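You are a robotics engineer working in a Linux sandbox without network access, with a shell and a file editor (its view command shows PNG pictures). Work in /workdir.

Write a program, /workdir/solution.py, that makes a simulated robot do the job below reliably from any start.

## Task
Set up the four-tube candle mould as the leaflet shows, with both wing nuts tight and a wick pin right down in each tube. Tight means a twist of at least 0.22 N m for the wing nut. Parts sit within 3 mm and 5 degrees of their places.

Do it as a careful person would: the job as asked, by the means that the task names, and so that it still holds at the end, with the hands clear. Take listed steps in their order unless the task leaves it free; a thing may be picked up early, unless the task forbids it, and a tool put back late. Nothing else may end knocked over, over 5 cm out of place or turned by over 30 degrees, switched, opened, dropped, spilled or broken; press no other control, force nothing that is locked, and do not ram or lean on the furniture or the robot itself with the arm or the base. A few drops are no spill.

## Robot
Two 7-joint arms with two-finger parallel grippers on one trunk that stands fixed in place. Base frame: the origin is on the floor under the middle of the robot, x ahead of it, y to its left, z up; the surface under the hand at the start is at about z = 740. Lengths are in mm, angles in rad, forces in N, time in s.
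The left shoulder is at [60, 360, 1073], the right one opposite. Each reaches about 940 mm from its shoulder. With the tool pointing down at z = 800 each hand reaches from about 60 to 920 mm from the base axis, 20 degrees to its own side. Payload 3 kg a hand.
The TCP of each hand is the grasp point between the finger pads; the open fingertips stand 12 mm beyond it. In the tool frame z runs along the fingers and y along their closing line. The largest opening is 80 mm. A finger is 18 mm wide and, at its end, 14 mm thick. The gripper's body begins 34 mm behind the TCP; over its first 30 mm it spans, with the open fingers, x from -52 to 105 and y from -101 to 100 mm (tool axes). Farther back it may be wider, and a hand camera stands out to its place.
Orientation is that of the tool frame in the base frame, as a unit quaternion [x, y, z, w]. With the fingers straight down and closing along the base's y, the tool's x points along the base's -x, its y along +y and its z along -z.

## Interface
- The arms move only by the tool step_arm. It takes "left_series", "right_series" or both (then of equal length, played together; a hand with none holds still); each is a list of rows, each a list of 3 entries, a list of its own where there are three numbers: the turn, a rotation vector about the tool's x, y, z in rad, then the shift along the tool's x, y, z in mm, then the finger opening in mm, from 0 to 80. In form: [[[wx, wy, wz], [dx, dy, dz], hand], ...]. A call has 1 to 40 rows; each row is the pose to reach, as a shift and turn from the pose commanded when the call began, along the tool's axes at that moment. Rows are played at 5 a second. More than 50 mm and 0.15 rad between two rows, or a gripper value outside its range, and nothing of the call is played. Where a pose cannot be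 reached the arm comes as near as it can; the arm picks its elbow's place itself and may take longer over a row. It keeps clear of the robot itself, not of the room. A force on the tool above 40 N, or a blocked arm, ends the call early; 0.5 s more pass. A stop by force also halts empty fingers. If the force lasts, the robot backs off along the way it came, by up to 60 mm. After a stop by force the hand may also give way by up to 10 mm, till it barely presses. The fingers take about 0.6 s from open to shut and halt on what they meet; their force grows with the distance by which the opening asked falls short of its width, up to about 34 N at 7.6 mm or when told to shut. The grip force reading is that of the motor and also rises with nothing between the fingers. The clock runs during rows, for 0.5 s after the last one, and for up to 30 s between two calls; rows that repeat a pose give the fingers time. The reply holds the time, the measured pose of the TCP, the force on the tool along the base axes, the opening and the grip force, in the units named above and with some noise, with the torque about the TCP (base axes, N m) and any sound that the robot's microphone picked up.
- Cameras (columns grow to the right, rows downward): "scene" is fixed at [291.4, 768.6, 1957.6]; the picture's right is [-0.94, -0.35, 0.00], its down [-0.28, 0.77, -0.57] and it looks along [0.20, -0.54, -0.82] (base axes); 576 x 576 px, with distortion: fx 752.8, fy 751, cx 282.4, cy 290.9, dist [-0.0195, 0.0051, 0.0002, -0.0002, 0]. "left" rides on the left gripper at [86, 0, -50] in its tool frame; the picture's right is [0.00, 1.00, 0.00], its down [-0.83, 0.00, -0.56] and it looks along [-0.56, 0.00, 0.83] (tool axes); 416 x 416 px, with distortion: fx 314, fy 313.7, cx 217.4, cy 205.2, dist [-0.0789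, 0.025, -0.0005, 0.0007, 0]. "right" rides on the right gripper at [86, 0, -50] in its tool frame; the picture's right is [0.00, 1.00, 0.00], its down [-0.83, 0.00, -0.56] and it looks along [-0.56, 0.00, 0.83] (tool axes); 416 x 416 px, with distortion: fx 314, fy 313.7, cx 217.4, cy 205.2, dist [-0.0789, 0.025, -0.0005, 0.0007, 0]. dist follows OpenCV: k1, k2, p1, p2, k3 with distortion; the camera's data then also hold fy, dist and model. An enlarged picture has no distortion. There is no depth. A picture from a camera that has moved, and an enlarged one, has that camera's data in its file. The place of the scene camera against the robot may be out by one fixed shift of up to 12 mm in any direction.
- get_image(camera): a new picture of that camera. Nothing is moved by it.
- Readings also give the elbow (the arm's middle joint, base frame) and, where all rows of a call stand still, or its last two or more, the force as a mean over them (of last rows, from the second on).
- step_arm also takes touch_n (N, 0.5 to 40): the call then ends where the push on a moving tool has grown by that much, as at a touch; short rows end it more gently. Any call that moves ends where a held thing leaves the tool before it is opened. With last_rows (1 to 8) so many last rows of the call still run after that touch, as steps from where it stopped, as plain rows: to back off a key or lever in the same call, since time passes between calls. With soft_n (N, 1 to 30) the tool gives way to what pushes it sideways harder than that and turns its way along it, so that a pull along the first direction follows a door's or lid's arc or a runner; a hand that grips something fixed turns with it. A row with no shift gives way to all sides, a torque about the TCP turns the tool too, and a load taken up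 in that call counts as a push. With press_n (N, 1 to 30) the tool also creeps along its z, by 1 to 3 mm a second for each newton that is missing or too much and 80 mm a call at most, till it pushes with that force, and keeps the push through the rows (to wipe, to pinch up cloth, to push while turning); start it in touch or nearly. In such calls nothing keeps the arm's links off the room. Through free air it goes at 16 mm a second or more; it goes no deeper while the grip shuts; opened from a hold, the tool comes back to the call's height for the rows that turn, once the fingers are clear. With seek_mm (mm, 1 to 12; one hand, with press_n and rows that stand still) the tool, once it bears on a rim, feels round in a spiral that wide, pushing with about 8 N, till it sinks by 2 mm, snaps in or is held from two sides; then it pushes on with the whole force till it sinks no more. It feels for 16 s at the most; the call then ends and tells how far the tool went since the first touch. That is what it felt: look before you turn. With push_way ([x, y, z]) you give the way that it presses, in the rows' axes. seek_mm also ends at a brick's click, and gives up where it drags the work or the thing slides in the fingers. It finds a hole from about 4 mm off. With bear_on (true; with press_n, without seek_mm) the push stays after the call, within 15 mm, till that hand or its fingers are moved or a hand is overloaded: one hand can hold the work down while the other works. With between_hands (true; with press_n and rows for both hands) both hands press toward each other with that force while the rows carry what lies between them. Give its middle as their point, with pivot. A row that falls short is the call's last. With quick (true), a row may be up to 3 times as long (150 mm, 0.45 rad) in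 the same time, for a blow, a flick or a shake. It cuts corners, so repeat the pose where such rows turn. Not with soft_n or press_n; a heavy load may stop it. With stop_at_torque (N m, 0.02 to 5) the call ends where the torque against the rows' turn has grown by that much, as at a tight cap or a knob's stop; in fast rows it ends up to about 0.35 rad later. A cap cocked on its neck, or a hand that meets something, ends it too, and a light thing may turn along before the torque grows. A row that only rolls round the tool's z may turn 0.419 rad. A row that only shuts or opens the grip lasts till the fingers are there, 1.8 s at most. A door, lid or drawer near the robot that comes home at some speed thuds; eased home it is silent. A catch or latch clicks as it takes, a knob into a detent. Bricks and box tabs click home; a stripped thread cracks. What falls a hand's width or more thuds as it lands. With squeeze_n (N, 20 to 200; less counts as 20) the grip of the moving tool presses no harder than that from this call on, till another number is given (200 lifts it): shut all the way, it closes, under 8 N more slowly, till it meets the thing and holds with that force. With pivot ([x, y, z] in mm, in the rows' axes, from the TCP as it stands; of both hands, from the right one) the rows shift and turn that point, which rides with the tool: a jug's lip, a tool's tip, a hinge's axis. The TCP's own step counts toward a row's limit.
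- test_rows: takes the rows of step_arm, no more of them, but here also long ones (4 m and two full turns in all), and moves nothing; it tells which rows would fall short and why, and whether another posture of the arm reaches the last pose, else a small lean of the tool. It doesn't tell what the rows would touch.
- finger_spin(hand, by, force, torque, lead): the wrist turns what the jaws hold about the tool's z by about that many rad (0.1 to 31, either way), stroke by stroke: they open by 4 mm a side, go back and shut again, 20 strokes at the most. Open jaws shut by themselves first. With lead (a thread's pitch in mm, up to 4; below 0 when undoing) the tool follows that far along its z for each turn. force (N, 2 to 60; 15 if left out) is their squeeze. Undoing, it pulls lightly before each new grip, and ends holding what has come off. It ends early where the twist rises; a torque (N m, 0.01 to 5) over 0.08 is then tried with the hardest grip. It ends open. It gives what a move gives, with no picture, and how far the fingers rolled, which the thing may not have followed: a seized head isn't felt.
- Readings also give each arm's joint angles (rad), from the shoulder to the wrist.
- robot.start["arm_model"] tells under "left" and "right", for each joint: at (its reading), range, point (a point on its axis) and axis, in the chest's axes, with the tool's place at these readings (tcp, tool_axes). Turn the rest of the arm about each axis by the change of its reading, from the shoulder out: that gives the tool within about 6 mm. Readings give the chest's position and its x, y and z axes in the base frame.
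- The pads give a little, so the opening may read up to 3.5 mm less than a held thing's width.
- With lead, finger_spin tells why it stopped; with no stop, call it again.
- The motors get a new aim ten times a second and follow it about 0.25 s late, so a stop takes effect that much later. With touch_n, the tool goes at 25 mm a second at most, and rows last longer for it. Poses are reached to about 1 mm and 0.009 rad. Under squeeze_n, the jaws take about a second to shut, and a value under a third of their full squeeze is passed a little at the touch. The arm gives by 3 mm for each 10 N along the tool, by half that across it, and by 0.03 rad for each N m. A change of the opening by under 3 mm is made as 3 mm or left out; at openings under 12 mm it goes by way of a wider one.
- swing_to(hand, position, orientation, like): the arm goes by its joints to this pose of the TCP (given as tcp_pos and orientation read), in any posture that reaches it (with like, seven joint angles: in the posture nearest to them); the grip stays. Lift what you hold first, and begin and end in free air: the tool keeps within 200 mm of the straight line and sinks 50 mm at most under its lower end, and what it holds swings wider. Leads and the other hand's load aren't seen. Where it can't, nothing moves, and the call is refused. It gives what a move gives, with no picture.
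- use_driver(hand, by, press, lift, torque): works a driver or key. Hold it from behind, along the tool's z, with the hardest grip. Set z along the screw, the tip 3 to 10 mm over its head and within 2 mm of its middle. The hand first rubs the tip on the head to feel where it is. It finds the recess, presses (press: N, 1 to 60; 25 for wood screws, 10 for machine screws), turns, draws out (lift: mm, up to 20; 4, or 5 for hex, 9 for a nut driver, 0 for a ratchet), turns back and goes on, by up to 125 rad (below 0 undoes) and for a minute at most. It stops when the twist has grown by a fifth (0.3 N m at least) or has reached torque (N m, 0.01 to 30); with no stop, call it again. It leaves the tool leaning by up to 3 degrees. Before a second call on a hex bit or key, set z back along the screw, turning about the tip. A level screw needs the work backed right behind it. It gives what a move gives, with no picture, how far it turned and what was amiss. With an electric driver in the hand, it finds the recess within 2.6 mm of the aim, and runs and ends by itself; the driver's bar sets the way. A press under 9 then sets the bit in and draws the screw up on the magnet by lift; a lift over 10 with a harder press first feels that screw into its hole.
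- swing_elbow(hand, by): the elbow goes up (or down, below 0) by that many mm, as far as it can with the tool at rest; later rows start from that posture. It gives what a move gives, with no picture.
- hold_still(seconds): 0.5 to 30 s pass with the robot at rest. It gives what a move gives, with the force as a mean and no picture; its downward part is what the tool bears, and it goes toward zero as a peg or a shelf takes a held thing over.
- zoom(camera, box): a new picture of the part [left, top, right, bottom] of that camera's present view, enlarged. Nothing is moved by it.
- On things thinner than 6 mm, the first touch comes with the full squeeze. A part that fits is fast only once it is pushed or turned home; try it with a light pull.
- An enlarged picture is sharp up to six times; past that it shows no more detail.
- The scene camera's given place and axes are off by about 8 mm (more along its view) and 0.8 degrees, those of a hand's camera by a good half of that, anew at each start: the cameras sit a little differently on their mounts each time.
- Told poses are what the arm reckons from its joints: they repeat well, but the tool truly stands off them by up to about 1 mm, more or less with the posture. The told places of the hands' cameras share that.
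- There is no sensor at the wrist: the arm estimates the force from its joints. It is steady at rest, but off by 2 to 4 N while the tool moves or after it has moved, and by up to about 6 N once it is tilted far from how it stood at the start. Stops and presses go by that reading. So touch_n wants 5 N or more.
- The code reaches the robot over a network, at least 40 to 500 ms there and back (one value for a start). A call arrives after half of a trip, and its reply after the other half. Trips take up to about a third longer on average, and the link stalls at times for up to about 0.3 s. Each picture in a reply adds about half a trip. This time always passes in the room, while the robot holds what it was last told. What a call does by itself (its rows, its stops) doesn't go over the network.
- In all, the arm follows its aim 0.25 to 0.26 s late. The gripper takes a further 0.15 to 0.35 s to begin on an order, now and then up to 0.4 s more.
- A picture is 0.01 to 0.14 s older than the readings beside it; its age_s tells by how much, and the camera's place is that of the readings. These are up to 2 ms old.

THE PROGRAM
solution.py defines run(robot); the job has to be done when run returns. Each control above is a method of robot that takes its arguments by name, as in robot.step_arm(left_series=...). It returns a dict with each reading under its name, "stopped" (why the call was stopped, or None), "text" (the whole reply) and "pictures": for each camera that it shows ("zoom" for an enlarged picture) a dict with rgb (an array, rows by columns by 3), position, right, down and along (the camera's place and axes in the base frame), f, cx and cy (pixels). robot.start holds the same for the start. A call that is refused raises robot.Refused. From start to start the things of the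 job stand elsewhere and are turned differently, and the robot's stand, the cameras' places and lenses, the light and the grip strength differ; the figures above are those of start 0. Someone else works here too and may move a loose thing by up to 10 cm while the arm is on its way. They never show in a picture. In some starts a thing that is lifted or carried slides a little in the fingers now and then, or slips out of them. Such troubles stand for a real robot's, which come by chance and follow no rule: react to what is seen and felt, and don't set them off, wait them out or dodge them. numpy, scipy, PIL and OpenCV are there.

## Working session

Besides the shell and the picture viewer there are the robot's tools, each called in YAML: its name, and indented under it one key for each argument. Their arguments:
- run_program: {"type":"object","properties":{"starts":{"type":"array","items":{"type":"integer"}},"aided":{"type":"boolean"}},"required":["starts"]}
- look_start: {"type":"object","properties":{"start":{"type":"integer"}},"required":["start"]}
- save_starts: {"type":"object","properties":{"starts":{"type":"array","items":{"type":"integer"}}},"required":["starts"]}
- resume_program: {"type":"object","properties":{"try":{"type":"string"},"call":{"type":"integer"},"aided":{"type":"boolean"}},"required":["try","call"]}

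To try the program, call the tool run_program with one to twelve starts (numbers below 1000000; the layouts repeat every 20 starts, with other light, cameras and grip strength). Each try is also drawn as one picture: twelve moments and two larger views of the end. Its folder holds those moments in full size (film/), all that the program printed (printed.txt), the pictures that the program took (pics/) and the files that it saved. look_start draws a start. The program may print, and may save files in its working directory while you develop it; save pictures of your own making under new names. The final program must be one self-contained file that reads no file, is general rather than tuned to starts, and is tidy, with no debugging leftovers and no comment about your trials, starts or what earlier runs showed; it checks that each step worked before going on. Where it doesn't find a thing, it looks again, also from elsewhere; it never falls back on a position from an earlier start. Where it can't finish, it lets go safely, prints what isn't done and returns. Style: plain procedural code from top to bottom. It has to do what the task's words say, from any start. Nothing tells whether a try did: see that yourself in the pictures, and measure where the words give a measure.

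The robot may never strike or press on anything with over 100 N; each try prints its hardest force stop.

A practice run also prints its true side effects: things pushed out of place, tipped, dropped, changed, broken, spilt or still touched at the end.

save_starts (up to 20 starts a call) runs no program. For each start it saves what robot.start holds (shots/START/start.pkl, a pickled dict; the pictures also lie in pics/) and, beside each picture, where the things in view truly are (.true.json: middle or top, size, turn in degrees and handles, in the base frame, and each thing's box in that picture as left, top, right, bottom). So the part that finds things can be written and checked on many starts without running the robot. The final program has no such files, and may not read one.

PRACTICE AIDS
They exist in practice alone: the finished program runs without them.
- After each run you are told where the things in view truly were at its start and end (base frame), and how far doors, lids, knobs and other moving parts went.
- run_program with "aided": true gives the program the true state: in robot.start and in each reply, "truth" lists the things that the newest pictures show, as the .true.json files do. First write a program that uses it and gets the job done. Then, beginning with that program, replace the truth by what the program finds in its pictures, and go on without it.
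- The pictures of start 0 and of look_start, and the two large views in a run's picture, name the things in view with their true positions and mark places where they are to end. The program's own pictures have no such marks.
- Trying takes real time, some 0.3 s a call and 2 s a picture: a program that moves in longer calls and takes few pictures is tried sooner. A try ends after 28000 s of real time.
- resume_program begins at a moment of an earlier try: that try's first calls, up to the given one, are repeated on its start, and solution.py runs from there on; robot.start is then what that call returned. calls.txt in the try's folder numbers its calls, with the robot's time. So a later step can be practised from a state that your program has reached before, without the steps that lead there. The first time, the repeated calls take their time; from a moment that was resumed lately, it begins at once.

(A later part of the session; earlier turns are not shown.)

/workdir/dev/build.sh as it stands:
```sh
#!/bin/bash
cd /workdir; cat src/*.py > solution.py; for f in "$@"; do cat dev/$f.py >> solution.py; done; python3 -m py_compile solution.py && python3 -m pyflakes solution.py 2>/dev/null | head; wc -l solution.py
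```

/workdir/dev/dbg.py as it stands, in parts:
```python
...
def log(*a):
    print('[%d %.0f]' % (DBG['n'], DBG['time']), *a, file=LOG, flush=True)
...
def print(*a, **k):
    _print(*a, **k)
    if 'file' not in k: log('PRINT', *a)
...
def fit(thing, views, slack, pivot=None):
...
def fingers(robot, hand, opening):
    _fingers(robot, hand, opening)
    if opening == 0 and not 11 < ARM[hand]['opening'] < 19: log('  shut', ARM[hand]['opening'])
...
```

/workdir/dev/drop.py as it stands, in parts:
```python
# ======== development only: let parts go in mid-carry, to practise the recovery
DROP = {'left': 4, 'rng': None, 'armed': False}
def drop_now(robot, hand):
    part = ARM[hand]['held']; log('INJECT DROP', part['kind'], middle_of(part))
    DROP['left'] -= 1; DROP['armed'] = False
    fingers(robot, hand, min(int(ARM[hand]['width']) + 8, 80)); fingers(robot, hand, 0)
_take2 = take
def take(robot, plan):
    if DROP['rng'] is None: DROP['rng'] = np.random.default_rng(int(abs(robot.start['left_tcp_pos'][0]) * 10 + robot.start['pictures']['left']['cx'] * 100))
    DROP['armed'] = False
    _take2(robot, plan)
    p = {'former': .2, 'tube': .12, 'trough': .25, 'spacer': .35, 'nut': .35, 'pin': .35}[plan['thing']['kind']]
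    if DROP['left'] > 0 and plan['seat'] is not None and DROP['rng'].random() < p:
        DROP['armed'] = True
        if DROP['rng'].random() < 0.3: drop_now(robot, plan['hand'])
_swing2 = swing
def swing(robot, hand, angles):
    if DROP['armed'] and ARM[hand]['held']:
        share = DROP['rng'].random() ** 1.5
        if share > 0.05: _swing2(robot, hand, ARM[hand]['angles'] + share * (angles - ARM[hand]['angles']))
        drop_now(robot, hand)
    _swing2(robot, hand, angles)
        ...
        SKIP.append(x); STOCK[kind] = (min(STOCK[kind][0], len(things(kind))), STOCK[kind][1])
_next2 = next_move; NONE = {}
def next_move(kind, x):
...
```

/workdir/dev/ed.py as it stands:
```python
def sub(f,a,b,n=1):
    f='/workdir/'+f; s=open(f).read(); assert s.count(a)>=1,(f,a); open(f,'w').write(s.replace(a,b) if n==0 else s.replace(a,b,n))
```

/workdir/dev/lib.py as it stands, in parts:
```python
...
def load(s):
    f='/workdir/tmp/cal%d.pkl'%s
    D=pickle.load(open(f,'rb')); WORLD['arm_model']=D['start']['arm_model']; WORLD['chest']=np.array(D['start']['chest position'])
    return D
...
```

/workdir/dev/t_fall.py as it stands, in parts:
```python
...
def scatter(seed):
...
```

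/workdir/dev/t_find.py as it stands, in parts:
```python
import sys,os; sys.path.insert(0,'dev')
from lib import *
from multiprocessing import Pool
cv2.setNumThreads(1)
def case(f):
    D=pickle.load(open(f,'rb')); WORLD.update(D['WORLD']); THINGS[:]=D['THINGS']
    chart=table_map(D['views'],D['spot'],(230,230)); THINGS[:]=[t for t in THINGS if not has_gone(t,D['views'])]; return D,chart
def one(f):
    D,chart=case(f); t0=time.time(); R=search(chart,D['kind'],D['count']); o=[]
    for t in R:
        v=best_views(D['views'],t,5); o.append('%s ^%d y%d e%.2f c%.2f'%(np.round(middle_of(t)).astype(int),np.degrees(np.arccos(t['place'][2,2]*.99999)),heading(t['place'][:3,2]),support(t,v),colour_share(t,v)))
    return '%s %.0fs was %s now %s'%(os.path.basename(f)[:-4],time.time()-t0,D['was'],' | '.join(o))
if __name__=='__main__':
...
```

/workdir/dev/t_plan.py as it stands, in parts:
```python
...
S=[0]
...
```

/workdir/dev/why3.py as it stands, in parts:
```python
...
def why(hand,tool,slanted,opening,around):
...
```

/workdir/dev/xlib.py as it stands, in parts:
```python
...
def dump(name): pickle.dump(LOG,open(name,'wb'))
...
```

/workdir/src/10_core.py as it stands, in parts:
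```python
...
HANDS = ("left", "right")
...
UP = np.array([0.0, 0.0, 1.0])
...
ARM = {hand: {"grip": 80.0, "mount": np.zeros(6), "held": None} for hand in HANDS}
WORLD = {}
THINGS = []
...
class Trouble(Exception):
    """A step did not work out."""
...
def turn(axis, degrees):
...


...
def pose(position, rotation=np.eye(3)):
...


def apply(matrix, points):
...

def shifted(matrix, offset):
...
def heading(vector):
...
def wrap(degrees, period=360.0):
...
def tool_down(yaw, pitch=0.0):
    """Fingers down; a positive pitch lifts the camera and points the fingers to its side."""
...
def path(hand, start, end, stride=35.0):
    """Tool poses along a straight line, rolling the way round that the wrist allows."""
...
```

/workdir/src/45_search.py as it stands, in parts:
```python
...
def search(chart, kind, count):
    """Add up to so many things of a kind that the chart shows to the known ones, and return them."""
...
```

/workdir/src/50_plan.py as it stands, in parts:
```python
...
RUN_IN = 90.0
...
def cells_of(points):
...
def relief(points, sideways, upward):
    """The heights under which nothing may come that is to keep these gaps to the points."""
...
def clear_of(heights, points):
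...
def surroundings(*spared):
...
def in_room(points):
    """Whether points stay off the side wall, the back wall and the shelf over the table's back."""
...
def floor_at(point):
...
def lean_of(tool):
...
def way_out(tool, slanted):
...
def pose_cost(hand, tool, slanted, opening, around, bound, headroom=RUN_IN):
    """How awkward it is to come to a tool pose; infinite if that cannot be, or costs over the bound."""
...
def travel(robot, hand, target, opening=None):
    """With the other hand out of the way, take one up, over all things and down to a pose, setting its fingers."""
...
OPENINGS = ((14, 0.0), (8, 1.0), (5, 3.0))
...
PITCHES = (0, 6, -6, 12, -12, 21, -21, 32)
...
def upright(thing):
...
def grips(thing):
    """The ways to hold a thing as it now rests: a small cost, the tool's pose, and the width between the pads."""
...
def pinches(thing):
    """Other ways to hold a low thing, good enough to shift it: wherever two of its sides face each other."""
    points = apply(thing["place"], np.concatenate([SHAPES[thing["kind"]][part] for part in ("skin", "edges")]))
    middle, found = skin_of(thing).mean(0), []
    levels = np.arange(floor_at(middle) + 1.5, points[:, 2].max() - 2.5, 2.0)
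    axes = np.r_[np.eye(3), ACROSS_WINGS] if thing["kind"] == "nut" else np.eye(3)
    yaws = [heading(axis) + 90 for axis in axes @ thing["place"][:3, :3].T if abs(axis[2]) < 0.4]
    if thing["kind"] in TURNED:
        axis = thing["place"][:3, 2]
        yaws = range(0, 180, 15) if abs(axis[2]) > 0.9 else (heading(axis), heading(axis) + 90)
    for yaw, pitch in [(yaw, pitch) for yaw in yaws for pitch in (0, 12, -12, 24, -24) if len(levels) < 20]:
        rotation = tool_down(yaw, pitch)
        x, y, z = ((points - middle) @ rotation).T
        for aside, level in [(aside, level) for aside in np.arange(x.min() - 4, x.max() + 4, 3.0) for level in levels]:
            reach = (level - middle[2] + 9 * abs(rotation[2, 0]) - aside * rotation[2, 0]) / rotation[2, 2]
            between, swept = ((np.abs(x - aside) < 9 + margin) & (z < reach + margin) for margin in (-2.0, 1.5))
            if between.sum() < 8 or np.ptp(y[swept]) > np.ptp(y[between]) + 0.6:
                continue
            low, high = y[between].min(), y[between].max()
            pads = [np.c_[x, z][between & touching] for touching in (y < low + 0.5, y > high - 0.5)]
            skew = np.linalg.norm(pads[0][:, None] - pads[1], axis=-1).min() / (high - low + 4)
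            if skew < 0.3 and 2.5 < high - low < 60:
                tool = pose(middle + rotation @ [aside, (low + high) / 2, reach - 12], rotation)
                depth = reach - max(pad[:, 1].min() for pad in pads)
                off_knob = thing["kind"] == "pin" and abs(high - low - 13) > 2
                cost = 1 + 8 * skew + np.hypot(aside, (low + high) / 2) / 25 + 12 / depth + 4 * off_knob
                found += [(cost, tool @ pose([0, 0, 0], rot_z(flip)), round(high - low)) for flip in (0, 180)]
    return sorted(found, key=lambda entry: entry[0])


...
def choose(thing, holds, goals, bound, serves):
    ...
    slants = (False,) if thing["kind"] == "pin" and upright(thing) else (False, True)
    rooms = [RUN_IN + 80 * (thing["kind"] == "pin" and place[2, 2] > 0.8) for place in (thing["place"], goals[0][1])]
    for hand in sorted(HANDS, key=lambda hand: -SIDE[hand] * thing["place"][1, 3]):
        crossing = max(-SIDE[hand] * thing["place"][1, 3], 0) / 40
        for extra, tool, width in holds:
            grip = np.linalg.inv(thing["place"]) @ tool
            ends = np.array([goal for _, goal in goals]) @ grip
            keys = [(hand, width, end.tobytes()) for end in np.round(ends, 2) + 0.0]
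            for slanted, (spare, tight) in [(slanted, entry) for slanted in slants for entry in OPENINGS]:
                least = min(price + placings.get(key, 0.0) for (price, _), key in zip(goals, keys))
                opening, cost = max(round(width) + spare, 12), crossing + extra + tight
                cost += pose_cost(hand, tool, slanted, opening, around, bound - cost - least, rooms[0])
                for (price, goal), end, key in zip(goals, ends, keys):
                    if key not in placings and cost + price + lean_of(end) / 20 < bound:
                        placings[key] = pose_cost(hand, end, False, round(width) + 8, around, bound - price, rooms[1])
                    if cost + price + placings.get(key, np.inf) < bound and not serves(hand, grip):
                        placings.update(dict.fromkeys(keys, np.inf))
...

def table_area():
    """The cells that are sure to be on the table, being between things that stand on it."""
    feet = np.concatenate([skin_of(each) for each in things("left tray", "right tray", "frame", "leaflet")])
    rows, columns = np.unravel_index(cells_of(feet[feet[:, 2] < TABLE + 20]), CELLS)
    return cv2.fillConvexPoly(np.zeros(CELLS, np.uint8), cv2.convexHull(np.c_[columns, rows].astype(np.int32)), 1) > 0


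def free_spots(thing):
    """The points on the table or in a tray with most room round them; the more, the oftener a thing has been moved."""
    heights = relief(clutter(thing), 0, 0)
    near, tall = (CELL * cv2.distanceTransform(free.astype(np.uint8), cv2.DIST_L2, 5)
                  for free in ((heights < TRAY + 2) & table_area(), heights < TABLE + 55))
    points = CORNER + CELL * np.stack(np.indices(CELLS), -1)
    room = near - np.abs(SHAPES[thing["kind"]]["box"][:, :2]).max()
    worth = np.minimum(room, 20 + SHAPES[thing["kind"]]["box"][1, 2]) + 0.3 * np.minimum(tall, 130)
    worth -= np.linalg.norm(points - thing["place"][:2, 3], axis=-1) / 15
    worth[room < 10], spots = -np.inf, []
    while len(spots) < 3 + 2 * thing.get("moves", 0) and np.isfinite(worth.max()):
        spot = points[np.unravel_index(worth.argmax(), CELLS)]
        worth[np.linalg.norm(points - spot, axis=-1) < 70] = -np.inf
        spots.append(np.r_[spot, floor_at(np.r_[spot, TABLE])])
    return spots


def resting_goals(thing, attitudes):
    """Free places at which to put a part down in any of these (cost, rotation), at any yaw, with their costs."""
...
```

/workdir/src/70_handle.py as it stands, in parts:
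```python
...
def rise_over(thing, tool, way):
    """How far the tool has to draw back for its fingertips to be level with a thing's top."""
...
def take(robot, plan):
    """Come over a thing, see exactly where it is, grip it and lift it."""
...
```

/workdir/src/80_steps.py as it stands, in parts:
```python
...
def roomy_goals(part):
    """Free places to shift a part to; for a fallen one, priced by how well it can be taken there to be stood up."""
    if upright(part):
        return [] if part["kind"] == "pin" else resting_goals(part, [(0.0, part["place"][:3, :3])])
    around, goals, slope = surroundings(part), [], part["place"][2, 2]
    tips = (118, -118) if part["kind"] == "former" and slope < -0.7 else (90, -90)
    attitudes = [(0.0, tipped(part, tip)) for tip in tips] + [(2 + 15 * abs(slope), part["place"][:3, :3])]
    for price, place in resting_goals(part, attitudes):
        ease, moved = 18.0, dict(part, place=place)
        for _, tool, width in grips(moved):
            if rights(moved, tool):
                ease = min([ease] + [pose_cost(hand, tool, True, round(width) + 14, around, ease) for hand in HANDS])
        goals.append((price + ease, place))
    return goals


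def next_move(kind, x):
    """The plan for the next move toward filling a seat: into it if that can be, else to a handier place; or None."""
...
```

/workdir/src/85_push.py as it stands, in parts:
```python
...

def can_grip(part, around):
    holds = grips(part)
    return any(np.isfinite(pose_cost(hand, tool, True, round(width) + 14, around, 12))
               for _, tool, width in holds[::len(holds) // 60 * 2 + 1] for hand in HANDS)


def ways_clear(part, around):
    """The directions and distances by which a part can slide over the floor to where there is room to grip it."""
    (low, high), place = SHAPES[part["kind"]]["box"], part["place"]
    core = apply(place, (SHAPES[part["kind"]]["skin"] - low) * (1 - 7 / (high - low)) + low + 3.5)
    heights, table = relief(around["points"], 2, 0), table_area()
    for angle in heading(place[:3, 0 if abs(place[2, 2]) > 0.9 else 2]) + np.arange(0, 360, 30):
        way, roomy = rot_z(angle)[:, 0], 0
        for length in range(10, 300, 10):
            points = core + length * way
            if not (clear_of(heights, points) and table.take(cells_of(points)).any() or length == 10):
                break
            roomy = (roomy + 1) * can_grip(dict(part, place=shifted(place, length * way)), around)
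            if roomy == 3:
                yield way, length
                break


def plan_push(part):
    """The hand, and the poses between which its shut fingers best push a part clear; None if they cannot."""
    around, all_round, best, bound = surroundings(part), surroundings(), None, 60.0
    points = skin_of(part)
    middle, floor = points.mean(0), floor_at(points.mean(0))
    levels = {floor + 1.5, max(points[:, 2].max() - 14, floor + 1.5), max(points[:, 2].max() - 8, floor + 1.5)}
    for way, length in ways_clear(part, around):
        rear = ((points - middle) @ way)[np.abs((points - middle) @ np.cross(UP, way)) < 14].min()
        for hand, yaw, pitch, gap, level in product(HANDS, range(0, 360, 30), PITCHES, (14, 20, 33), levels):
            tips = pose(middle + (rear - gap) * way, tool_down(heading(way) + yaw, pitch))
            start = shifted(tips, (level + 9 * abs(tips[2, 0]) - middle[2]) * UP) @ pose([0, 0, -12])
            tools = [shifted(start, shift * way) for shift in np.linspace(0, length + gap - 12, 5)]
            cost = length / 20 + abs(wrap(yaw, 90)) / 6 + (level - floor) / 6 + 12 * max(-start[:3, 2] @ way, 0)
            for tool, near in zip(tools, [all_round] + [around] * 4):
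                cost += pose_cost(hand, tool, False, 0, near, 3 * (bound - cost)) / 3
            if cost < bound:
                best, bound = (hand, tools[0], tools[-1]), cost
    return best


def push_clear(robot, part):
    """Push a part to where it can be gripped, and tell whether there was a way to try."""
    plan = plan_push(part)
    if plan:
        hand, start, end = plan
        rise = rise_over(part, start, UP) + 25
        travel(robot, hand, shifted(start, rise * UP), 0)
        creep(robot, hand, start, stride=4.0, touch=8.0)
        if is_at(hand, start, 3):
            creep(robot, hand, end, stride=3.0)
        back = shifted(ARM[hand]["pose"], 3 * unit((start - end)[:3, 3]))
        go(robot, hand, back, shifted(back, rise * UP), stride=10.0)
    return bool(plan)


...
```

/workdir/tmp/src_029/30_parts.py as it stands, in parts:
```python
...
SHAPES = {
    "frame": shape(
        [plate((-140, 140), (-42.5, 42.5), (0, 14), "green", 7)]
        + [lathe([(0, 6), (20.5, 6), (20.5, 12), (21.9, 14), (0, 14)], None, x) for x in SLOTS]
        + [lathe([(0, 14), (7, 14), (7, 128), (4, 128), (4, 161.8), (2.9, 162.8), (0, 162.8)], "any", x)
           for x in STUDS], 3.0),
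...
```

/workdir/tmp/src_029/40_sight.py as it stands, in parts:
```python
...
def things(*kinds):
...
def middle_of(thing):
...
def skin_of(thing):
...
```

```bash
cd /workdir && export OMP_NUM_THREADS=1 OPENBLAS_NUM_THREADS=1 && cat > tmp/e.py <<'EOF'
import sys; sys.path.insert(0,'dev')
from ed import sub
f='src/85_push.py'
sub(f,'''            for tool, near in zip(tools, [all_round] + [around] * 4):
                cost += pose_cost(hand, tool, False, 0, near, 3 * (bound - cost)) / 3
''','''            for tool, near in zip(tools, [all_round] + [around] * 4):
                cost += pose_cost(hand, tool, True, 0, near, 3 * (bound - cost)) / 3
''')
sub(f,'''        rise = rise_over(part, start, UP) + 25
        travel(robot, hand, shifted(start, rise * UP), 0)
''','''        run_in = RUN_IN * way_out(start, True)
        travel(robot, hand, shifted(start, run_in), 0)
''')
sub(f,'shifted(back, rise * UP)','shifted(back, run_in)')
sub(f,'PITCHES, (14, 20, 33), levels):','PITCHES + (42,), (14, 20, 33), levels):')
sub(f,'''            if not (clear_of(heights, points) and table.take(cells_of(points)).any() or length == 10):
''','''            if not (clear_of(heights, points) and in_room(points) and table.take(cells_of(points)).any()):
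''')
sub(f,'heights, table = relief(around["points"], 2, 0), table_area()','heights, table = relief(around["points"], 2, 0), table_area(part)')
sub('src/50_plan.py','def table_area():','def table_area(*parts):')
sub('src/50_plan.py','''    feet = np.concatenate([skin_of(each) for each in things("left tray", "right tray", "frame", "leaflet")])
''','''    feet = np.concatenate([skin_of(each) for each in (*parts, *things("left tray", "right tray", "frame", "leaflet"))])
''')
# trough on its side
sub('src/50_plan.py','''    levels = np.arange(floor_at(middle) + 1.5, points[:, 2].max() - 2.5, 2.0)
''','''    levels = np.arange(floor_at(middle) + 1.5, points[:, 2].max() - 2.5, 2.0)
    if len(levels) >= 20:
        levels = levels[-8::3] if thing["kind"] == "trough" else []
''')
sub('src/50_plan.py','''    for yaw, pitch in [(yaw, pitch) for yaw in yaws for pitch in (0, 12, -12, 24, -24) if len(levels) < 20]:
''','''    for yaw, pitch in product(yaws, (0, 12, -12, 24, -24)):
''')
sub('src/50_plan.py','''[(aside, level) for aside in np.arange(x.min() - 4, x.max() + 4, 3.0) for level in levels]''','''product(np.arange(x.min() - 4, x.max() + 4, 3.0), levels)''')
sub('src/50_plan.py','''[(slanted, entry) for slanted in slants for entry in OPENINGS]''','product(slants, OPENINGS)')
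sub('src/80_steps.py','''    around, goals, slope = surroundings(part), [], part["place"][2, 2]
''','''    around, goals, slope = surroundings(part), [], part["place"][2, 2]
    if part["kind"] == "trough":
        return resting_goals(part, [(abs(tip) / 5, turn([1, 0, 0], tip)) for tip in (0, 50, -50, 62, -62)])
''')
EOF
python3 tmp/e.py && dev/build.sh && cat > tmp/q.py <<'EOF'
import sys; sys.path.insert(0,'dev')
from t_find import *
from v_none import none
import v_none
D,chart=case('tmp/find/029_76_2576_trough.pkl'); S=pickle.load(open('runs/029_start76/none_2683.pkl','rb')); ARM.update(S['ARM'])
th=search(chart,'trough',1)[0]; t0=time.time(); print(len(pinches(th)),time.time()-t0)
P=next_move('trough',0); print(time.time()-t0)
if P: print({k:v for k,v in P.items() if k!='thing'})
else: print(list(ways_clear(th,surroundings(th))),plan_push(th))
EOF
python3 tmp/q.py & timeout 520 python3 dev/t_fall.py "[4,5,17,87]"; wait
```

```text
1981 solution.py
4 pin 88 [ 476 -429] 33s NONE(0 ways)
17 pin 88 [ 455 -492] 50s NONE(0 ways)
2608 0.8377964496612549
26.363503456115723
{'cost': np.float64(7.775387619061812), 'hand': 'right', 'tool': array([[  -0.01,    1.  ,    0.  ,  477.03],
       [   1.  ,    0.01,    0.  , -277.96],
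       [   0.  ,    0.  ,   -1.  ,  765.  ],
       [   0.  ,    0.  ,    0.  ,    1.  ]]), 'width': 41.2, 'opening': 55, 'slanted': False, 'goal': array([[ -0.51,  -0.86,   0.  , 508.  ],
       [  0.86,  -0.51,   0.  ,  56.  ],
       [  0.  ,   0.  ,   1.  , 740.  ],
       [  0.  ,   0.  ,   0.  ,   1.  ]]), 'end': array([[ -0.86,  -0.51,   0.  , 503.26],
       [ -0.51,   0.86,   0.  ,  53.21],
       [  0.  ,   0.  ,  -1.  , 761.  ],
       [  0.  ,   0.  ,   0.  ,   1.  ]]), 'seat': None}
5 pin 88 [425  17] 122s PUSHl[-95  69]/20(15s) ~piL5.5/11>10^89 ~piR11.6/41>48^0 piL1.5/0
87 nut 0 [ 443 -276] 84s NONE(6 ways)
```

```bash
cd /workdir && export OMP_NUM_THREADS=1 OPENBLAS_NUM_THREADS=1 && cat > tmp/e.py <<'EOF'
import sys; sys.path.insert(0,'dev')
from ed import sub
f='src/85_push.py'
sub(f,'''def can_grip(part, around):
    holds = grips(part)
    return any(np.isfinite(pose_cost(hand, tool, True, round(width) + 14, around, 12))
               for _, tool, width in holds[::len(holds) // 60 * 2 + 1] for hand in HANDS)


''','')
sub(f,'''    for angle in heading(''','''    holds = pinches(part)[:30] if part["kind"] == "trough" and not upright(part) else grips(part)
    for angle in heading(''')
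sub(f,'''            roomy = (roomy + 1) * can_grip(dict(part, place=shifted(place, length * way)), around)
''','''            costs = (pose_cost(hand, shifted(tool, length * way), True, round(width) + 14, around, 12)
                     for _, tool, width in holds[::len(holds) // 60 * 2 + 1] for hand in HANDS)
            roomy = roomy + 1 if any(cost < 12 for cost in costs) else 0
''')
sub(f,'''        for hand, yaw, pitch, gap, level in product(HANDS, range(0, 360, 30), PITCHES + (42,), (14, 20, 33), levels):
            tips = pose(middle + (rear - gap) * way, tool_down(heading(way) + yaw, pitch))
''','''        for hand, yaw, pitch, gap, aside, level in product(HANDS, range(0, 360, 30), PITCHES + (42,), (14, 20, 33),
                                                           (0, 6, -6), levels):
            tips = pose(middle + (rear - gap) * way + aside * np.cross(UP, way), tool_down(heading(way) + yaw, pitch))
''')
sub(f,'''            cost = length / 20 + abs(wrap(yaw, 90)) / 6 + (level - floor) / 6 + 12 * max(-start[:3, 2] @ way, 0)
''','''            cost = length / 20 + abs(wrap(yaw, 90)) / 6 + abs(aside) + (level - floor) / 6
            cost += 12 * max(-start[:3, 2] @ way, 0)
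''')
EOF
python3 tmp/e.py && dev/build.sh && cat > tmp/q.py <<'EOF'
import sys; sys.path.insert(0,'dev')
from t_find import *
D,chart=case('tmp/find/029_76_2576_trough.pkl'); S=pickle.load(open('runs/029_start76/none_2683.pkl','rb')); ARM.update(S['ARM'])
th=search(chart,'trough',1)[0]; t0=time.time()
print(list(ways_clear(th,surroundings(th))),plan_push(th),time.time()-t0)
THINGS[:]=[t for t in THINGS if t['kind'] not in ('nut','spacer')]
P=next_move('trough',0); print(time.time()-t0)
if P: print({k:v for k,v in P.items() if k!='thing'})
else: print(list(ways_clear(th,surroundings(th))),plan_push(th))
EOF
python3 tmp/q.py & timeout 520 python3 dev/t_fall.py "[87]"; wait
```

```text
1980 solution.py
[(array([-0.02, -1.  ,  0.  ]), 30), (array([ 0.48, -0.88,  0.  ]), 30), (array([ 0.85, -0.52,  0.  ]), 30), (array([ 1.  , -0.02,  0.  ]), 30), (array([0.88, 0.48, 0.  ]), 30)] ('right', array([[  -0.02,   -1.  ,    0.  ,  487.77],
       [  -1.  ,    0.02,    0.  , -154.63],
       [   0.  ,    0.  ,   -1.  ,  798.57],
       [   0.  ,    0.  ,    0.  ,    1.  ]]), array([[  -0.02,   -1.  ,    0.  ,  486.92],
       [  -1.  ,    0.02,    0.  , -192.62],
       [   0.  ,    0.  ,   -1.  ,  798.57],
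       [   0.  ,    0.  ,    0.  ,    1.  ]])) 22.958008527755737
23.741848945617676
[(array([-0.02, -1.  ,  0.  ]), 30), (array([ 0.48, -0.88,  0.  ]), 30), (array([ 0.85, -0.52,  0.  ]), 30), (array([ 1.  , -0.02,  0.  ]), 30), (array([0.88, 0.48, 0.  ]), 30)] ('right', array([[  -0.02,   -1.  ,    0.  ,  487.77],
       [  -1.  ,    0.02,    0.  , -154.63],
       [   0.  ,    0.  ,   -1.  ,  798.57],
       [   0.  ,    0.  ,    0.  ,    1.  ]]), array([[  -0.02,   -1.  ,    0.  ,  486.92],
       [  -1.  ,    0.02,    0.  , -192.62],
       [   0.  ,    0.  ,   -1.  ,  798.57],
       [   0.  ,    0.  ,    0.  ,    1.  ]]))
87 nut 0 [ 443 -276] 145s NONE(5 ways)
```

```bash
cd /workdir && export OMP_NUM_THREADS=1 OPENBLAS_NUM_THREADS=1 && cat > tmp/e.py <<'EOF'
import sys; sys.path.insert(0,'dev')
from ed import sub
sub('src/85_push.py','+ np.arange(0, 360, 30):','+ np.arange(0, 360, 15):')
sub('src/50_plan.py','''    room = near - np.abs(SHAPES[thing["kind"]]["box"][:, :2]).max()
    worth = np.minimum(room, 20 + SHAPES[thing["kind"]]["box"][1, 2]) + 0.3 * np.minimum(tall, 130)
''','''    radius, _, height = SHAPES[thing["kind"]]["box"][1]
    worth = np.minimum(near, 20 + radius + height) + 0.3 * np.minimum(tall, 130)
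''')
sub('src/50_plan.py','worth[room < 10], spots','worth[near < 10 + min(radius, 50)], spots')
EOF
python3 tmp/e.py && dev/build.sh && sed -i '/^print(list(ways/d' tmp/q.py; python3 tmp/q.py & timeout 520 python3 dev/t_fall.py "[87]"; wait
```

```text
1980 solution.py
58.24223470687866
{'cost': np.float64(20.56360256850723), 'hand': 'right', 'tool': array([[  -1.  ,    0.02,    0.  ,  501.04],
       [   0.02,    1.  ,    0.  , -187.25],
       [   0.  ,    0.  ,   -1.  ,  795.5 ],
       [   0.  ,    0.  ,    0.  ,    1.  ]]), 'width': 25, 'opening': 39, 'slanted': False, 'goal': array([[  0.87,  -0.23,   0.44, 593.97],
       [  0.5 ,   0.41,  -0.76,  87.52],
       [  0.  ,   0.88,   0.47, 764.72],
       [  0.  ,   0.  ,   0.  ,   1.  ]]), 'end': array([[ -0.87,  -0.44,   0.23, 605.24],
       [ -0.5 ,   0.77,  -0.4 ,  94.1 ],
       [  0.  ,  -0.46,  -0.89, 790.95],
       [  0.  ,   0.  ,   0.  ,   1.  ]]), 'seat': None}
87 nut 0 [ 443 -276] 192s NONE(10 ways)
```

```bash
cd /workdir && export OMP_NUM_THREADS=1 OPENBLAS_NUM_THREADS=1 && cat > tmp/q.py <<'EOF'
import sys; sys.path.insert(0,'dev')
from t_fall import *
from why3 import why
from collections import Counter
th,kind,x,tip=scatter(87); around,al=surroundings(th),surroundings(); pts=skin_of(th); m=pts.mean(0); B=things('block')[0]
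print(apply(np.linalg.inv(B['place']),m),heading(B['place'][:3,0]))
for way,length in ways_clear(th,around):
    rear=((pts-m)@way)[np.abs((pts-m)@np.cross(UP,way))<14].min(); C=Counter()
    for yaw,pitch,gap,aside,level in product(range(0,360,30),PITCHES+(42,),(14,20,33),(0,6,-6),(745.5,759)):
        tips=pose(m+(rear-gap)*way+aside*np.cross(UP,way),tool_down(heading(way)+yaw,pitch)); st=shifted(tips,(level+9*abs(tips[2,0])-m[2])*UP)@pose([0,0,-12])
        r=why('right',st,True,0,al); C[r if isinstance(r,str) else 'ok']+=1
    print(int(heading(way)),length,dict(C))
EOF
python3 tmp/q.py
```

```text
[ 80.18 -35.47   9.89] 177.3734094904733
17 140 {'gap': 1784, 'ik2': 11, 'arm': 24, 'ik': 25, 'ok': 12, 'room': 88}
32 50 {'gap': 1841, 'room': 98, 'ik2': 1, 'arm': 1, 'ik': 3}
47 50 {'gap': 1838, 'room': 106}
62 40 {'gap': 1836, 'room': 108}
77 40 {'gap': 1836, 'room': 108}
92 40 {'gap': 1842, 'room': 102}
107 40 {'gap': 1838, 'room': 106}
122 40 {'gap': 1844, 'room': 100}
137 40 {'gap': 1842, 'room': 102}
152 40 {'gap': 1856, 'room': 88}
```

```bash
cd /workdir && export OMP_NUM_THREADS=1 OPENBLAS_NUM_THREADS=1 && cat > tmp/e.py <<'EOF'
import sys; sys.path.insert(0,'dev')
from ed import sub
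f='dev/drop.py'
sub(f,"fingers(robot, hand, 0)\n","fingers(robot, hand, 0); raise Trouble('injected')\n")
sub(f,"random() < 0.3:","random() < 0.1:")
sub(f,"random() ** 1.5","random() * 0.9")
sub(f,"{'former': .2, 'tube': .12, 'trough': .25, 'spacer': .35, 'nut': .35, 'pin': .35}","{'former': .15, 'tube': .3, 'trough': .5, 'spacer': .35, 'nut': .35, 'pin': .5}")
sub(f,"'left': 4,","'left': 5,")
s=open(f).read(); s=s[:s.index('_next2 = next_move')]
open(f,'w').write(s)
open('dev/dbg.py','a').write('''
_make_room = make_room
def make_room(robot, kind):
    pickle.dump(dict(ARM=ARM, WORLD=WORLD, THINGS=THINGS, kind=kind, x=0), open('none_%04d.pkl' % DBG['n'], 'wb')); _make_room(robot, kind)
_plan_push = plan_push
def plan_push(part):
    r = _plan_push(part); log('PUSH', part['kind'], middle_of(part), r and (r[0], r[1][:3, 3], r[2][:3, 3], lean_of(r[1]))); return r
_study = study
def study(part, views):
    before = part['place']; DBG['quiet'] = True; r = _study(part, views); DBG['quiet'] = False
    keep = part['place']; fit(part, views, (0.01,) * 6); part['place'] = keep
    log('STUDY', part['kind'], middle_of(part), 'tilt %.0f worth %.2f' % (np.degrees(np.arccos(part['place'][2, 2] * .99999)), r)); return r
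_note = note; T0 = _time.time()
def note(reply):
    if _time.time() - T0 > 5000: raise RuntimeError('practice time is up')
    return _note(reply)
''')
EOF
python3 tmp/e.py && dev/build.sh dbg drop && rm -rf tmp/src_030 && cp -r src tmp/src_030; awk 'length>120' src/*.py
```

```text
2123 solution.py
```

run_program:
  starts: [63,76,60,62,64,66,67]

```text
start 63: the program ran to its end; ended at 2202 s after 889 calls; force stops 0; side effects: none; picture: runs/030_start63/film.png
truly, at the start (base frame, mm): mould frame middle [556.0, -10.0, 821.0], turned -79.0 degrees; tip former middle [397.0, 321.0, 759.0], turned -90.0 degrees; mould tube middle [554.0, 296.0, 799.0], turned -76.0 degrees; wick pin middle [446.0, -403.0, 826.0], turned -90.0 degrees; tip former middle [411.0, 213.0, 759.0], turned -60.0 degrees; mould tube middle [538.0, 237.0, 799.0], turned -90.0 degrees; wick pin middle [498.0, -404.0, 826.0], turned -90.0 degrees; tip former middle [479.0, 352.0, 759.0], turned 93.0 degrees; mould tube middle [610.0, 340.0, 799.0], turned 83.0 degrees; wick pin middle [550.0, -403.0, 826.0], turned -90.0 degrees; tip former middle [686.0, 220.0, 755.0], turned -43.0 degrees; mould tube middle [608.0, 237.0, 799.0], turned -90.0 degrees; wick pin middle [704.0, -371.0, 751.0], turned 134.0 degrees; pouring trough middle [503.0, -257.0, 756.0], turned 0.0 degrees; spacer middle [533.0, -351.0, 752.0], turned -93.0 degrees; spacer middle [556.0, -308.0, 752.0], turned -4.0 degrees
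truly, at the end (base frame, mm): mould frame middle [556.0, -10.0, 821.0], turned -79.0 degrees; tip former middle [551.0, 16.0, 761.0], turned -139.0 degrees; mould tube middle [561.0, -35.0, 819.0], turned -154.0 degrees; wick pin middle [551.0, 15.0, 831.0], turned 10.0 degrees; tip former middle [541.0, 66.0, 761.0], turned -168.0 degrees; mould tube middle [551.0, 16.0, 819.0], turned -124.0 degrees; wick pin middle [561.0, -35.0, 831.0], turned -169.0 degrees; tip former middle [561.0, -35.0, 761.0], turned 42.0 degrees; mould tube middle [570.0, -87.0, 819.0], turned -147.0 degrees; wick pin middle [726.0, -127.0, 744.0], turned -173.0 degrees; tip former middle [570.0, -87.0, 761.0], turned 73.0 degrees; mould tube middle [541.0, 66.0, 819.0], turned -115.0 degrees; wick pin middle [571.0, -87.0, 831.0], turned -169.0 degrees; pouring trough middle [556.0, -10.0, 880.0], turned 101.0 degrees; spacer middle [548.0, -108.0, 762.0], turned -40.0 degrees; spacer middle [579.0, -133.0, 885.0], turned 169.0 degrees
Setback: injected
Setback: injected
Setback: injected
Setback: no spacer can be brought to its seat
Setback: no spacer can be brought to its seat
Setback: no spacer can be brought to its seat
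Setback: no spacer can be brought to its seat
Setback: injected
Setback: injected
Setback: no pin can be brought to its seat
Setback: no pin can be brought to its seat
Setback: no pin can be brought to its seat
Setback: no pin can be brought to its seat
Not done: spacer at +125 mm, nut at +125 mm, pin at +78 mm

start 76: the program ran to its end; ended at 1946 s after 834 calls; force stops 0; side effects: none; picture: runs/030_start76/film.png
truly, at the start (base frame, mm): mould frame middle [480.0, -83.0, 821.0], turned -2.0 degrees; tip former middle [393.0, 375.0, 759.0], turned -90.0 degrees; mould tube middle [524.0, 348.0, 799.0], turned 75.0 degrees; wick pin middle [446.0, -353.0, 826.0], turned -90.0 degrees; tip former middle [467.0, 243.0, 759.0], turned 30.0 degrees; mould tube middle [533.0, 290.0, 799.0], turned -90.0 degrees; wick pin middle [498.0, -354.0, 826.0], turned -90.0 degrees; tip former middle [672.0, 377.0, 755.0], turned -89.0 degrees; mould tube middle [626.0, 435.0, 799.0], turned 145.0 degrees; wick pin middle [550.0, -353.0, 826.0], turned -90.0 degrees; tip former middle [465.0, 317.0, 759.0], turned 22.0 degrees; mould tube middle [678.0, 298.0, 795.0], turned 56.0 degrees; wick pin middle [602.0, -354.0, 826.0], turned -90.0 degrees; pouring trough middle [503.0, -207.0, 756.0], turned 0.0 degrees; spacer middle [553.0, -283.0, 752.0], turned -90.0 degrees; spacer middle [608.0, -283.0, 752.0], turned -90.0 degrees
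truly, at the end (base frame, mm): mould frame middle [480.0, -83.0, 821.0], turned -2.0 degrees; tip former middle [558.0, -86.0, 761.0], turned 21.0 degrees; mould tube middle [454.0, -83.0, 819.0], turned 67.0 degrees; wick pin middle [557.0, -87.0, 832.0], turned -92.0 degrees; tip former middle [402.0, -81.0, 761.0], turned 80.0 degrees; mould tube middle [558.0, -86.0, 819.0], turned 120.0 degrees; wick pin middle [453.0, -83.0, 832.0], turned -92.0 degrees; tip former middle [454.0, -83.0, 761.0], turned -31.0 degrees; mould tube middle [506.0, -85.0, 819.0], turned -87.0 degrees; wick pin middle [506.0, -84.0, 832.0], turned -92.0 degrees; tip former middle [507.0, -85.0, 761.0], turned 22.0 degrees; mould tube middle [402.0, -81.0, 819.0], turned 24.0 degrees; wick pin middle [401.0, -80.0, 832.0], turned -92.0 degrees; pouring trough middle [480.0, -84.0, 881.0], turned -2.0 degrees; spacer middle [605.0, -87.0, 886.0], turned -26.0 degrees; spacer middle [355.0, -79.0, 886.0], turned -2.0 degrees
Setback: the left hand did not get through (stopped in row 5 (left hand): the held thing left the tool; the commanded pose is now the measured one)
Setback: injected
Setback: injected
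Setback: injected
Setback: injected
Setback: injected
The mould is set up.

start 60: the program ran to its end; ended at 2119 s after 890 calls; force stops 0; side effects: none; picture: runs/030_start60/film.png
truly, at the start (base frame, mm): mould frame middle [576.0, 27.0, 821.0], turned -157.0 degrees; tip former middle [427.0, 377.0, 759.0], turned -89.0 degrees; mould tube middle [567.0, 380.0, 799.0], turned -89.0 degrees; wick pin middle [500.0, -358.0, 826.0], turned -89.0 degrees; tip former middle [429.0, 292.0, 759.0], turned -89.0 degrees; mould tube middle [569.0, 295.0, 799.0], turned -89.0 degrees; wick pin middle [552.0, -357.0, 826.0], turned -89.0 degrees; tip former middle [509.0, 376.0, 759.0], turned -62.0 degrees; mould tube middle [655.0, 418.0, 799.0], turned -22.0 degrees; wick pin middle [603.0, -355.0, 826.0], turned -89.0 degrees; tip former middle [514.0, 305.0, 759.0], turned -4.0 degrees; mould tube middle [659.0, 321.0, 799.0], turned 61.0 degrees; wick pin middle [782.0, -234.0, 744.0], turned 38.0 degrees; pouring trough middle [555.0, -210.0, 756.0], turned 1.0 degrees; spacer middle [592.0, -303.0, 752.0], turned -43.0 degrees; spacer middle [676.0, -296.0, 752.0], turned 17.0 degrees
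truly, at the end (base frame, mm): mould frame middle [577.0, 26.0, 821.0], turned -157.0 degrees; tip former middle [648.0, 57.0, 761.0], turned 164.0 degrees; mould tube middle [506.0, -4.0, 819.0], turned -95.0 degrees; wick pin middle [647.0, 57.0, 831.0], turned -67.0 degrees; tip former middle [505.0, -4.0, 761.0], turned -8.0 degrees; mould tube middle [553.0, 16.0, 819.0], turned -95.0 degrees; wick pin middle [551.0, 16.0, 831.0], turned -67.0 degrees; tip former middle [553.0, 16.0, 761.0], turned -128.0 degrees; mould tube middle [600.0, 36.0, 819.0], turned -83.0 degrees; wick pin middle [599.0, 37.0, 831.0], turned -67.0 degrees; tip former middle [600.0, 36.0, 761.0], turned 138.0 degrees; mould tube middle [648.0, 56.0, 819.0], turned -67.0 degrees; wick pin middle [504.0, -5.0, 831.0], turned -67.0 degrees; pouring trough middle [577.0, 26.0, 880.0], turned 23.0 degrees; spacer middle [692.0, 76.0, 885.0], turned 178.0 degrees; spacer middle [462.0, -22.0, 885.0], turned -38.0 degrees
Setback: injected
Setback: injected
Setback: injected
Setback: injected
Setback: injected
The mould is set up.

start 62: the program ran to its end; ended at 2535 s after 1069 calls; force stops 0; side effects: none; picture: runs/030_start62/film.png
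truly, at the start (base frame, mm): mould frame middle [475.0, 0.0, 821.0], turned 174.0 degrees; tip former middle [343.0, 325.0, 759.0], turned -90.0 degrees; mould tube middle [471.0, 312.0, 799.0], turned -68.0 degrees; wick pin middle [392.0, -394.0, 826.0], turned -100.0 degrees; tip former middle [327.0, 218.0, 759.0], turned 87.0 degrees; mould tube middle [489.0, 225.0, 799.0], turned -79.0 degrees; wick pin middle [442.0, -403.0, 826.0], turned -100.0 degrees; tip former middle [623.0, 289.0, 755.0], turned 54.0 degrees; mould tube middle [553.0, 325.0, 799.0], turned -90.0 degrees; wick pin middle [493.0, -410.0, 826.0], turned -100.0 degrees; tip former middle [476.0, 385.0, 759.0], turned -7.0 degrees; mould tube middle [553.0, 240.0, 799.0], turned -90.0 degrees; wick pin middle [609.0, -407.0, 756.0], turned 149.0 degrees; pouring trough middle [472.0, -259.0, 756.0], turned -10.0 degrees; spacer middle [485.0, -341.0, 752.0], turned 83.0 degrees; spacer middle [584.0, -334.0, 752.0], turned -125.0 degrees
truly, at the end (base frame, mm): mould frame middle [475.0, 0.0, 821.0], turned 174.0 degrees; tip former middle [398.0, 8.0, 761.0], turned -141.0 degrees; mould tube middle [501.0, -3.0, 819.0], turned -103.0 degrees; wick pin middle [397.0, 8.0, 831.0], turned -96.0 degrees; tip former middle [553.0, -8.0, 761.0], turned -23.0 degrees; mould tube middle [449.0, 2.0, 819.0], turned 147.0 degrees; wick pin middle [449.0, 3.0, 831.0], turned -96.0 degrees; tip former middle [449.0, 2.0, 761.0], turned -107.0 degrees; mould tube middle [398.0, 7.0, 819.0], turned -96.0 degrees; wick pin middle [500.0, -3.0, 831.0], turned 84.0 degrees; tip former middle [501.0, -3.0, 761.0], turned 91.0 degrees; mould tube middle [553.0, -7.0, 819.0], turned 129.0 degrees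; wick pin middle [552.0, -8.0, 831.0], turned 85.0 degrees; pouring trough middle [475.0, 0.0, 880.0], turned -6.0 degrees; spacer middle [351.0, 13.0, 885.0], turned 62.0 degrees; spacer middle [600.0, -12.0, 885.0], turned 89.0 degrees
Setback: injected
Setback: the former is no longer where it was seen
Setback: injected
Setback: a tube had to be pushed clear
Setback: injected
Setback: injected
Setback: the fingers did not get hold of the pin
Setback: the fingers did not get hold of the pin
Setback: injected
The mould is set up.

start 64: the program ran to its end; ended at 1692 s after 830 calls; force stops 0; side effects: none; picture: runs/030_start64/film.png
truly, at the start (base frame, mm): mould frame middle [480.0, 19.0, 821.0], turned -40.0 degrees; tip former middle [333.0, 373.0, 759.0], turned -88.0 degrees; mould tube middle [486.0, 352.0, 799.0], turned -32.0 degrees; wick pin middle [396.0, -353.0, 826.0], turned -90.0 degrees; tip former middle [369.0, 294.0, 759.0], turned -17.0 degrees; mould tube middle [475.0, 292.0, 799.0], turned -88.0 degrees; wick pin middle [448.0, -354.0, 826.0], turned -90.0 degrees; tip former middle [394.0, 411.0, 759.0], turned 82.0 degrees; mould tube middle [546.0, 356.0, 799.0], turned -133.0 degrees; wick pin middle [498.0, -352.0, 826.0], turned -90.0 degrees; tip former middle [495.0, 419.0, 759.0], turned 138.0 degrees; mould tube middle [545.0, 294.0, 799.0], turned -88.0 degrees; wick pin middle [552.0, -354.0, 826.0], turned -90.0 degrees; pouring trough middle [453.0, -207.0, 756.0], turned 0.0 degrees; spacer middle [503.0, -283.0, 752.0], turned -90.0 degrees; spacer middle [555.0, -271.0, 752.0], turned 38.0 degrees
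truly, at the end (base frame, mm): mould frame middle [480.0, 19.0, 821.0], turned -40.0 degrees; tip former middle [461.0, 36.0, 761.0], turned -92.0 degrees; mould tube middle [500.0, 3.0, 819.0], turned -117.0 degrees; wick pin middle [419.0, 70.0, 832.0], turned -130.0 degrees; tip former middle [421.0, 69.0, 761.0], turned 3.0 degrees; mould tube middle [616.0, 107.0, 757.0], turned -11.0 degrees; wick pin middle [460.0, 36.0, 832.0], turned -130.0 degrees; tip former middle [540.0, -31.0, 761.0], turned -108.0 degrees; mould tube middle [421.0, 69.0, 819.0], turned -173.0 degrees; wick pin middle [500.0, 4.0, 832.0], turned -130.0 degrees; tip former middle [500.0, 3.0, 761.0], turned -5.0 degrees; mould tube middle [541.0, -31.0, 819.0], turned 126.0 degrees; wick pin middle [539.0, -31.0, 832.0], turned -129.0 degrees; pouring trough middle [481.0, 19.0, 881.0], turned -40.0 degrees; spacer middle [385.0, 100.0, 886.0], turned 98.0 degrees; spacer middle [576.0, -61.0, 886.0], turned 118.0 degrees
Setback: injected
Setback: a trough had to be pushed clear
Setback: the trough is no longer where it was seen
Setback: injected
Setback: injected
Setback: injected
Setback: injected
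The mould is set up.

start 66: the program ran to its end; ended at 4550 s after 1983 calls; force stops 1, the hardest at 40 N; side effects: none; picture: runs/030_start66/film.png
truly, at the start (base frame, mm): mould frame middle [499.0, 64.0, 821.0], turned -24.0 degrees; tip former middle [339.0, 363.0, 759.0], turned -81.0 degrees; mould tube middle [477.0, 386.0, 799.0], turned -81.0 degrees; tip former middle [360.0, 249.0, 759.0], turned -134.0 degrees; mould tube middle [501.0, 283.0, 799.0], turned -30.0 degrees; wick pin middle [448.0, -354.0, 826.0], turned -90.0 degrees; tip former middle [406.0, 374.0, 759.0], turned -81.0 degrees; mould tube middle [542.0, 438.0, 799.0], turned -66.0 degrees; wick pin middle [500.0, -354.0, 826.0], turned -90.0 degrees; tip former middle [432.0, 322.0, 759.0], turned -1.0 degrees; mould tube middle [560.0, 314.0, 799.0], turned -81.0 degrees; wick pin middle [594.0, -333.0, 753.0], turned -151.0 degrees; pouring trough middle [453.0, -207.0, 756.0], turned 0.0 degrees; spacer middle [491.0, -257.0, 752.0], turned 87.0 degrees; spacer middle [545.0, -274.0, 752.0], turned -125.0 degrees; wing nut middle [424.0, -269.0, 752.0], turned -66.0 degrees
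truly, at the end (base frame, mm): mould frame middle [499.0, 64.0, 821.0], turned -24.0 degrees; tip former middle [570.0, 32.0, 761.0], turned 121.0 degrees; mould tube middle [475.0, 74.0, 819.0], turned -134.0 degrees; wick pin middle [381.0, -421.0, 826.0], turned -83.0 degrees; tip former middle [427.0, 96.0, 761.0], turned 124.0 degrees; mould tube middle [571.0, 32.0, 819.0], turned 172.0 degrees; wick pin middle [433.0, -416.0, 826.0], turned -83.0 degrees; tip former middle [475.0, 74.0, 761.0], turned -120.0 degrees; mould tube middle [522.0, 53.0, 819.0], turned -119.0 degrees; wick pin middle [484.0, -410.0, 826.0], turned -83.0 degrees; tip former middle [522.0, 53.0, 761.0], turned 36.0 degrees; mould tube middle [673.0, 186.0, 757.0], turned -170.0 degrees; wick pin middle [575.0, -376.0, 753.0], turned -146.0 degrees; pouring trough middle [499.0, 64.0, 881.0], turned 156.0 degrees; spacer middle [613.0, 13.0, 886.0], turned 30.0 degrees; spacer middle [385.0, 115.0, 886.0], turned -147.0 degrees
he arm was blocked; the commanded pose is now the measured one)
Setback: the right arm did not get through (stopped (right hand): the arm was blocked; the commanded pose is now the measured one)
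Setback: the right arm did not get through (stopped (right hand): the arm was blocked; the commanded pose is now the measured one)
Setback: the right arm did not get through (stopped (right hand): the arm was blocked; the commanded pose is now the measured one)
Setback: the left arm did not get through (stopped (left hand): the arm was blocked; the commanded pose is now the measured one)
Setback: the left arm did not get through (stopped (left hand): the arm was blocked; the commanded pose is now the measured one)
Setback: injected
Setback: injected
Setback: injected
Traceback (most recent call last):
  File "solution.py", line 2058, in run
    try: _run(robot)
         ~~~~^^^^^^^
  File "solution.py", line 1974, in run
    fill_seat(robot, kind, x)
    ~~~~~~~~~^^^^^^^^^^^^^^^^
  File "solution.py", line 2118, in fill_seat
    try: _fill2(robot, kind, x)
         ~~~~~~^^^^^^^^^^^^^^^^
  File "solution.py", line 2037, in fill_seat
    checkpoint('%s %d' % (kind, x)); _fill_seat(robot, kind, x)
                                     ~~~~~~~~~~^^^^^^^^^^^^^^^^
  File "solution.py", line 1940, in fill_seat
    take(robot, plan)
    ~~~~^^^^^^^^^^^^^
  File "solution.py", line 2103, in take
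    _take2(robot, plan)
    ~~~~~~^^^^^^^^^^^^^
  File "solution.py", line 2023, in take
    _take(robot, plan); log('  width', ARM[plan['hand']]['opening'])
    ~~~~~^^^^^^^^^^^^^
  File "solution.py", line 1417, in take
    travel(robot, hand, shifted(target, back * way), plan["opening"])
    ~~~~~~^^^^^^^^^^^^^^^^^^^^^^^^^^^^^^^^^^^^^^^^^^^^^^^^^^^^^^^^^^^
  File "solution.py", line 1069, in travel
    fingers(robot, hand, opening)
    ~~~~~~~^^^^^^^^^^^^^^^^^^^^^^
  File "solution.py", line 2040, in fingers
    _fingers(robot, hand, opening)
    ~~~~~~~~^^^^^^^^^^^^^^^^^^^^^^
  File "solution.py", line 208, in fingers
    play(robot, {hand: [ARM[hand]["pose"]]})
    ~~~~^^^^^^^^^^^^^^^^^^^^^^^^^^^^^^^^^^^^
  File "solution.py", line 189, in play
    reply = note(robot.step_arm(**{hand + "_series": rows[:count] for hand, rows in series.items()}, **options))
  File "solution.py", line 2090, in note
    if _time.time() - T0 > 5000: raise RuntimeError('practice time is up')
                                 ^^^^^^^^^^^^^^^^^^^^^^^^^^^^^^^^^^^^^^^^^
RuntimeError: practice time is up

start 67: the program ran to its end; ended at 1706 s after 811 calls; force stops 0; side effects: none; picture: runs/030_start67/film.png
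truly, at the start (base frame, mm): mould frame middle [543.0, 75.0, 821.0], turned -100.0 degrees; tip former middle [393.0, 425.0, 759.0], turned -90.0 degrees; mould tube middle [541.0, 472.0, 799.0], turned 92.0 degrees; wick pin middle [445.0, -312.0, 826.0], turned -93.0 degrees; tip former middle [393.0, 340.0, 759.0], turned -90.0 degrees; mould tube middle [524.0, 316.0, 799.0], turned -160.0 degrees; wick pin middle [497.0, -315.0, 826.0], turned -93.0 degrees; tip former middle [511.0, 403.0, 759.0], turned -52.0 degrees; mould tube middle [668.0, 469.0, 795.0], turned -40.0 degrees; wick pin middle [547.0, -315.0, 826.0], turned -93.0 degrees; tip former middle [670.0, 376.0, 755.0], turned -83.0 degrees; mould tube middle [596.0, 368.0, 799.0], turned -29.0 degrees; wick pin middle [704.0, -251.0, 752.0], turned 75.0 degrees; pouring trough middle [508.0, -168.0, 756.0], turned -3.0 degrees; spacer middle [566.0, -224.0, 752.0], turned 44.0 degrees; spacer middle [617.0, -231.0, 752.0], turned 10.0 degrees
truly, at the end (base frame, mm): mould frame middle [543.0, 75.0, 821.0], turned -100.0 degrees; tip former middle [557.0, 152.0, 761.0], turned -160.0 degrees; mould tube middle [557.0, 152.0, 819.0], turned 8.0 degrees; wick pin middle [558.0, 151.0, 832.0], turned -10.0 degrees; tip former middle [548.0, 101.0, 761.0], turned -160.0 degrees; mould tube middle [548.0, 100.0, 819.0], turned 129.0 degrees; wick pin middle [548.0, 100.0, 831.0], turned -10.0 degrees; tip former middle [538.0, 49.0, 761.0], turned -61.0 degrees; mould tube middle [539.0, 49.0, 819.0], turned -125.0 degrees; wick pin middle [539.0, 50.0, 831.0], turned -10.0 degrees; tip former middle [528.0, -2.0, 761.0], turned -3.0 degrees; mould tube middle [528.0, -1.0, 819.0], turned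 20.0 degrees; wick pin middle [529.0, -1.0, 831.0], turned -11.0 degrees; pouring trough middle [543.0, 75.0, 880.0], turned 80.0 degrees; spacer middle [565.0, 198.0, 886.0], turned 91.0 degrees; spacer middle [520.0, -48.0, 885.0], turned -59.0 degrees
Setback: injected
Setback: injected
Setback: injected
Setback: injected
Setback: injected
The mould is set up.
```

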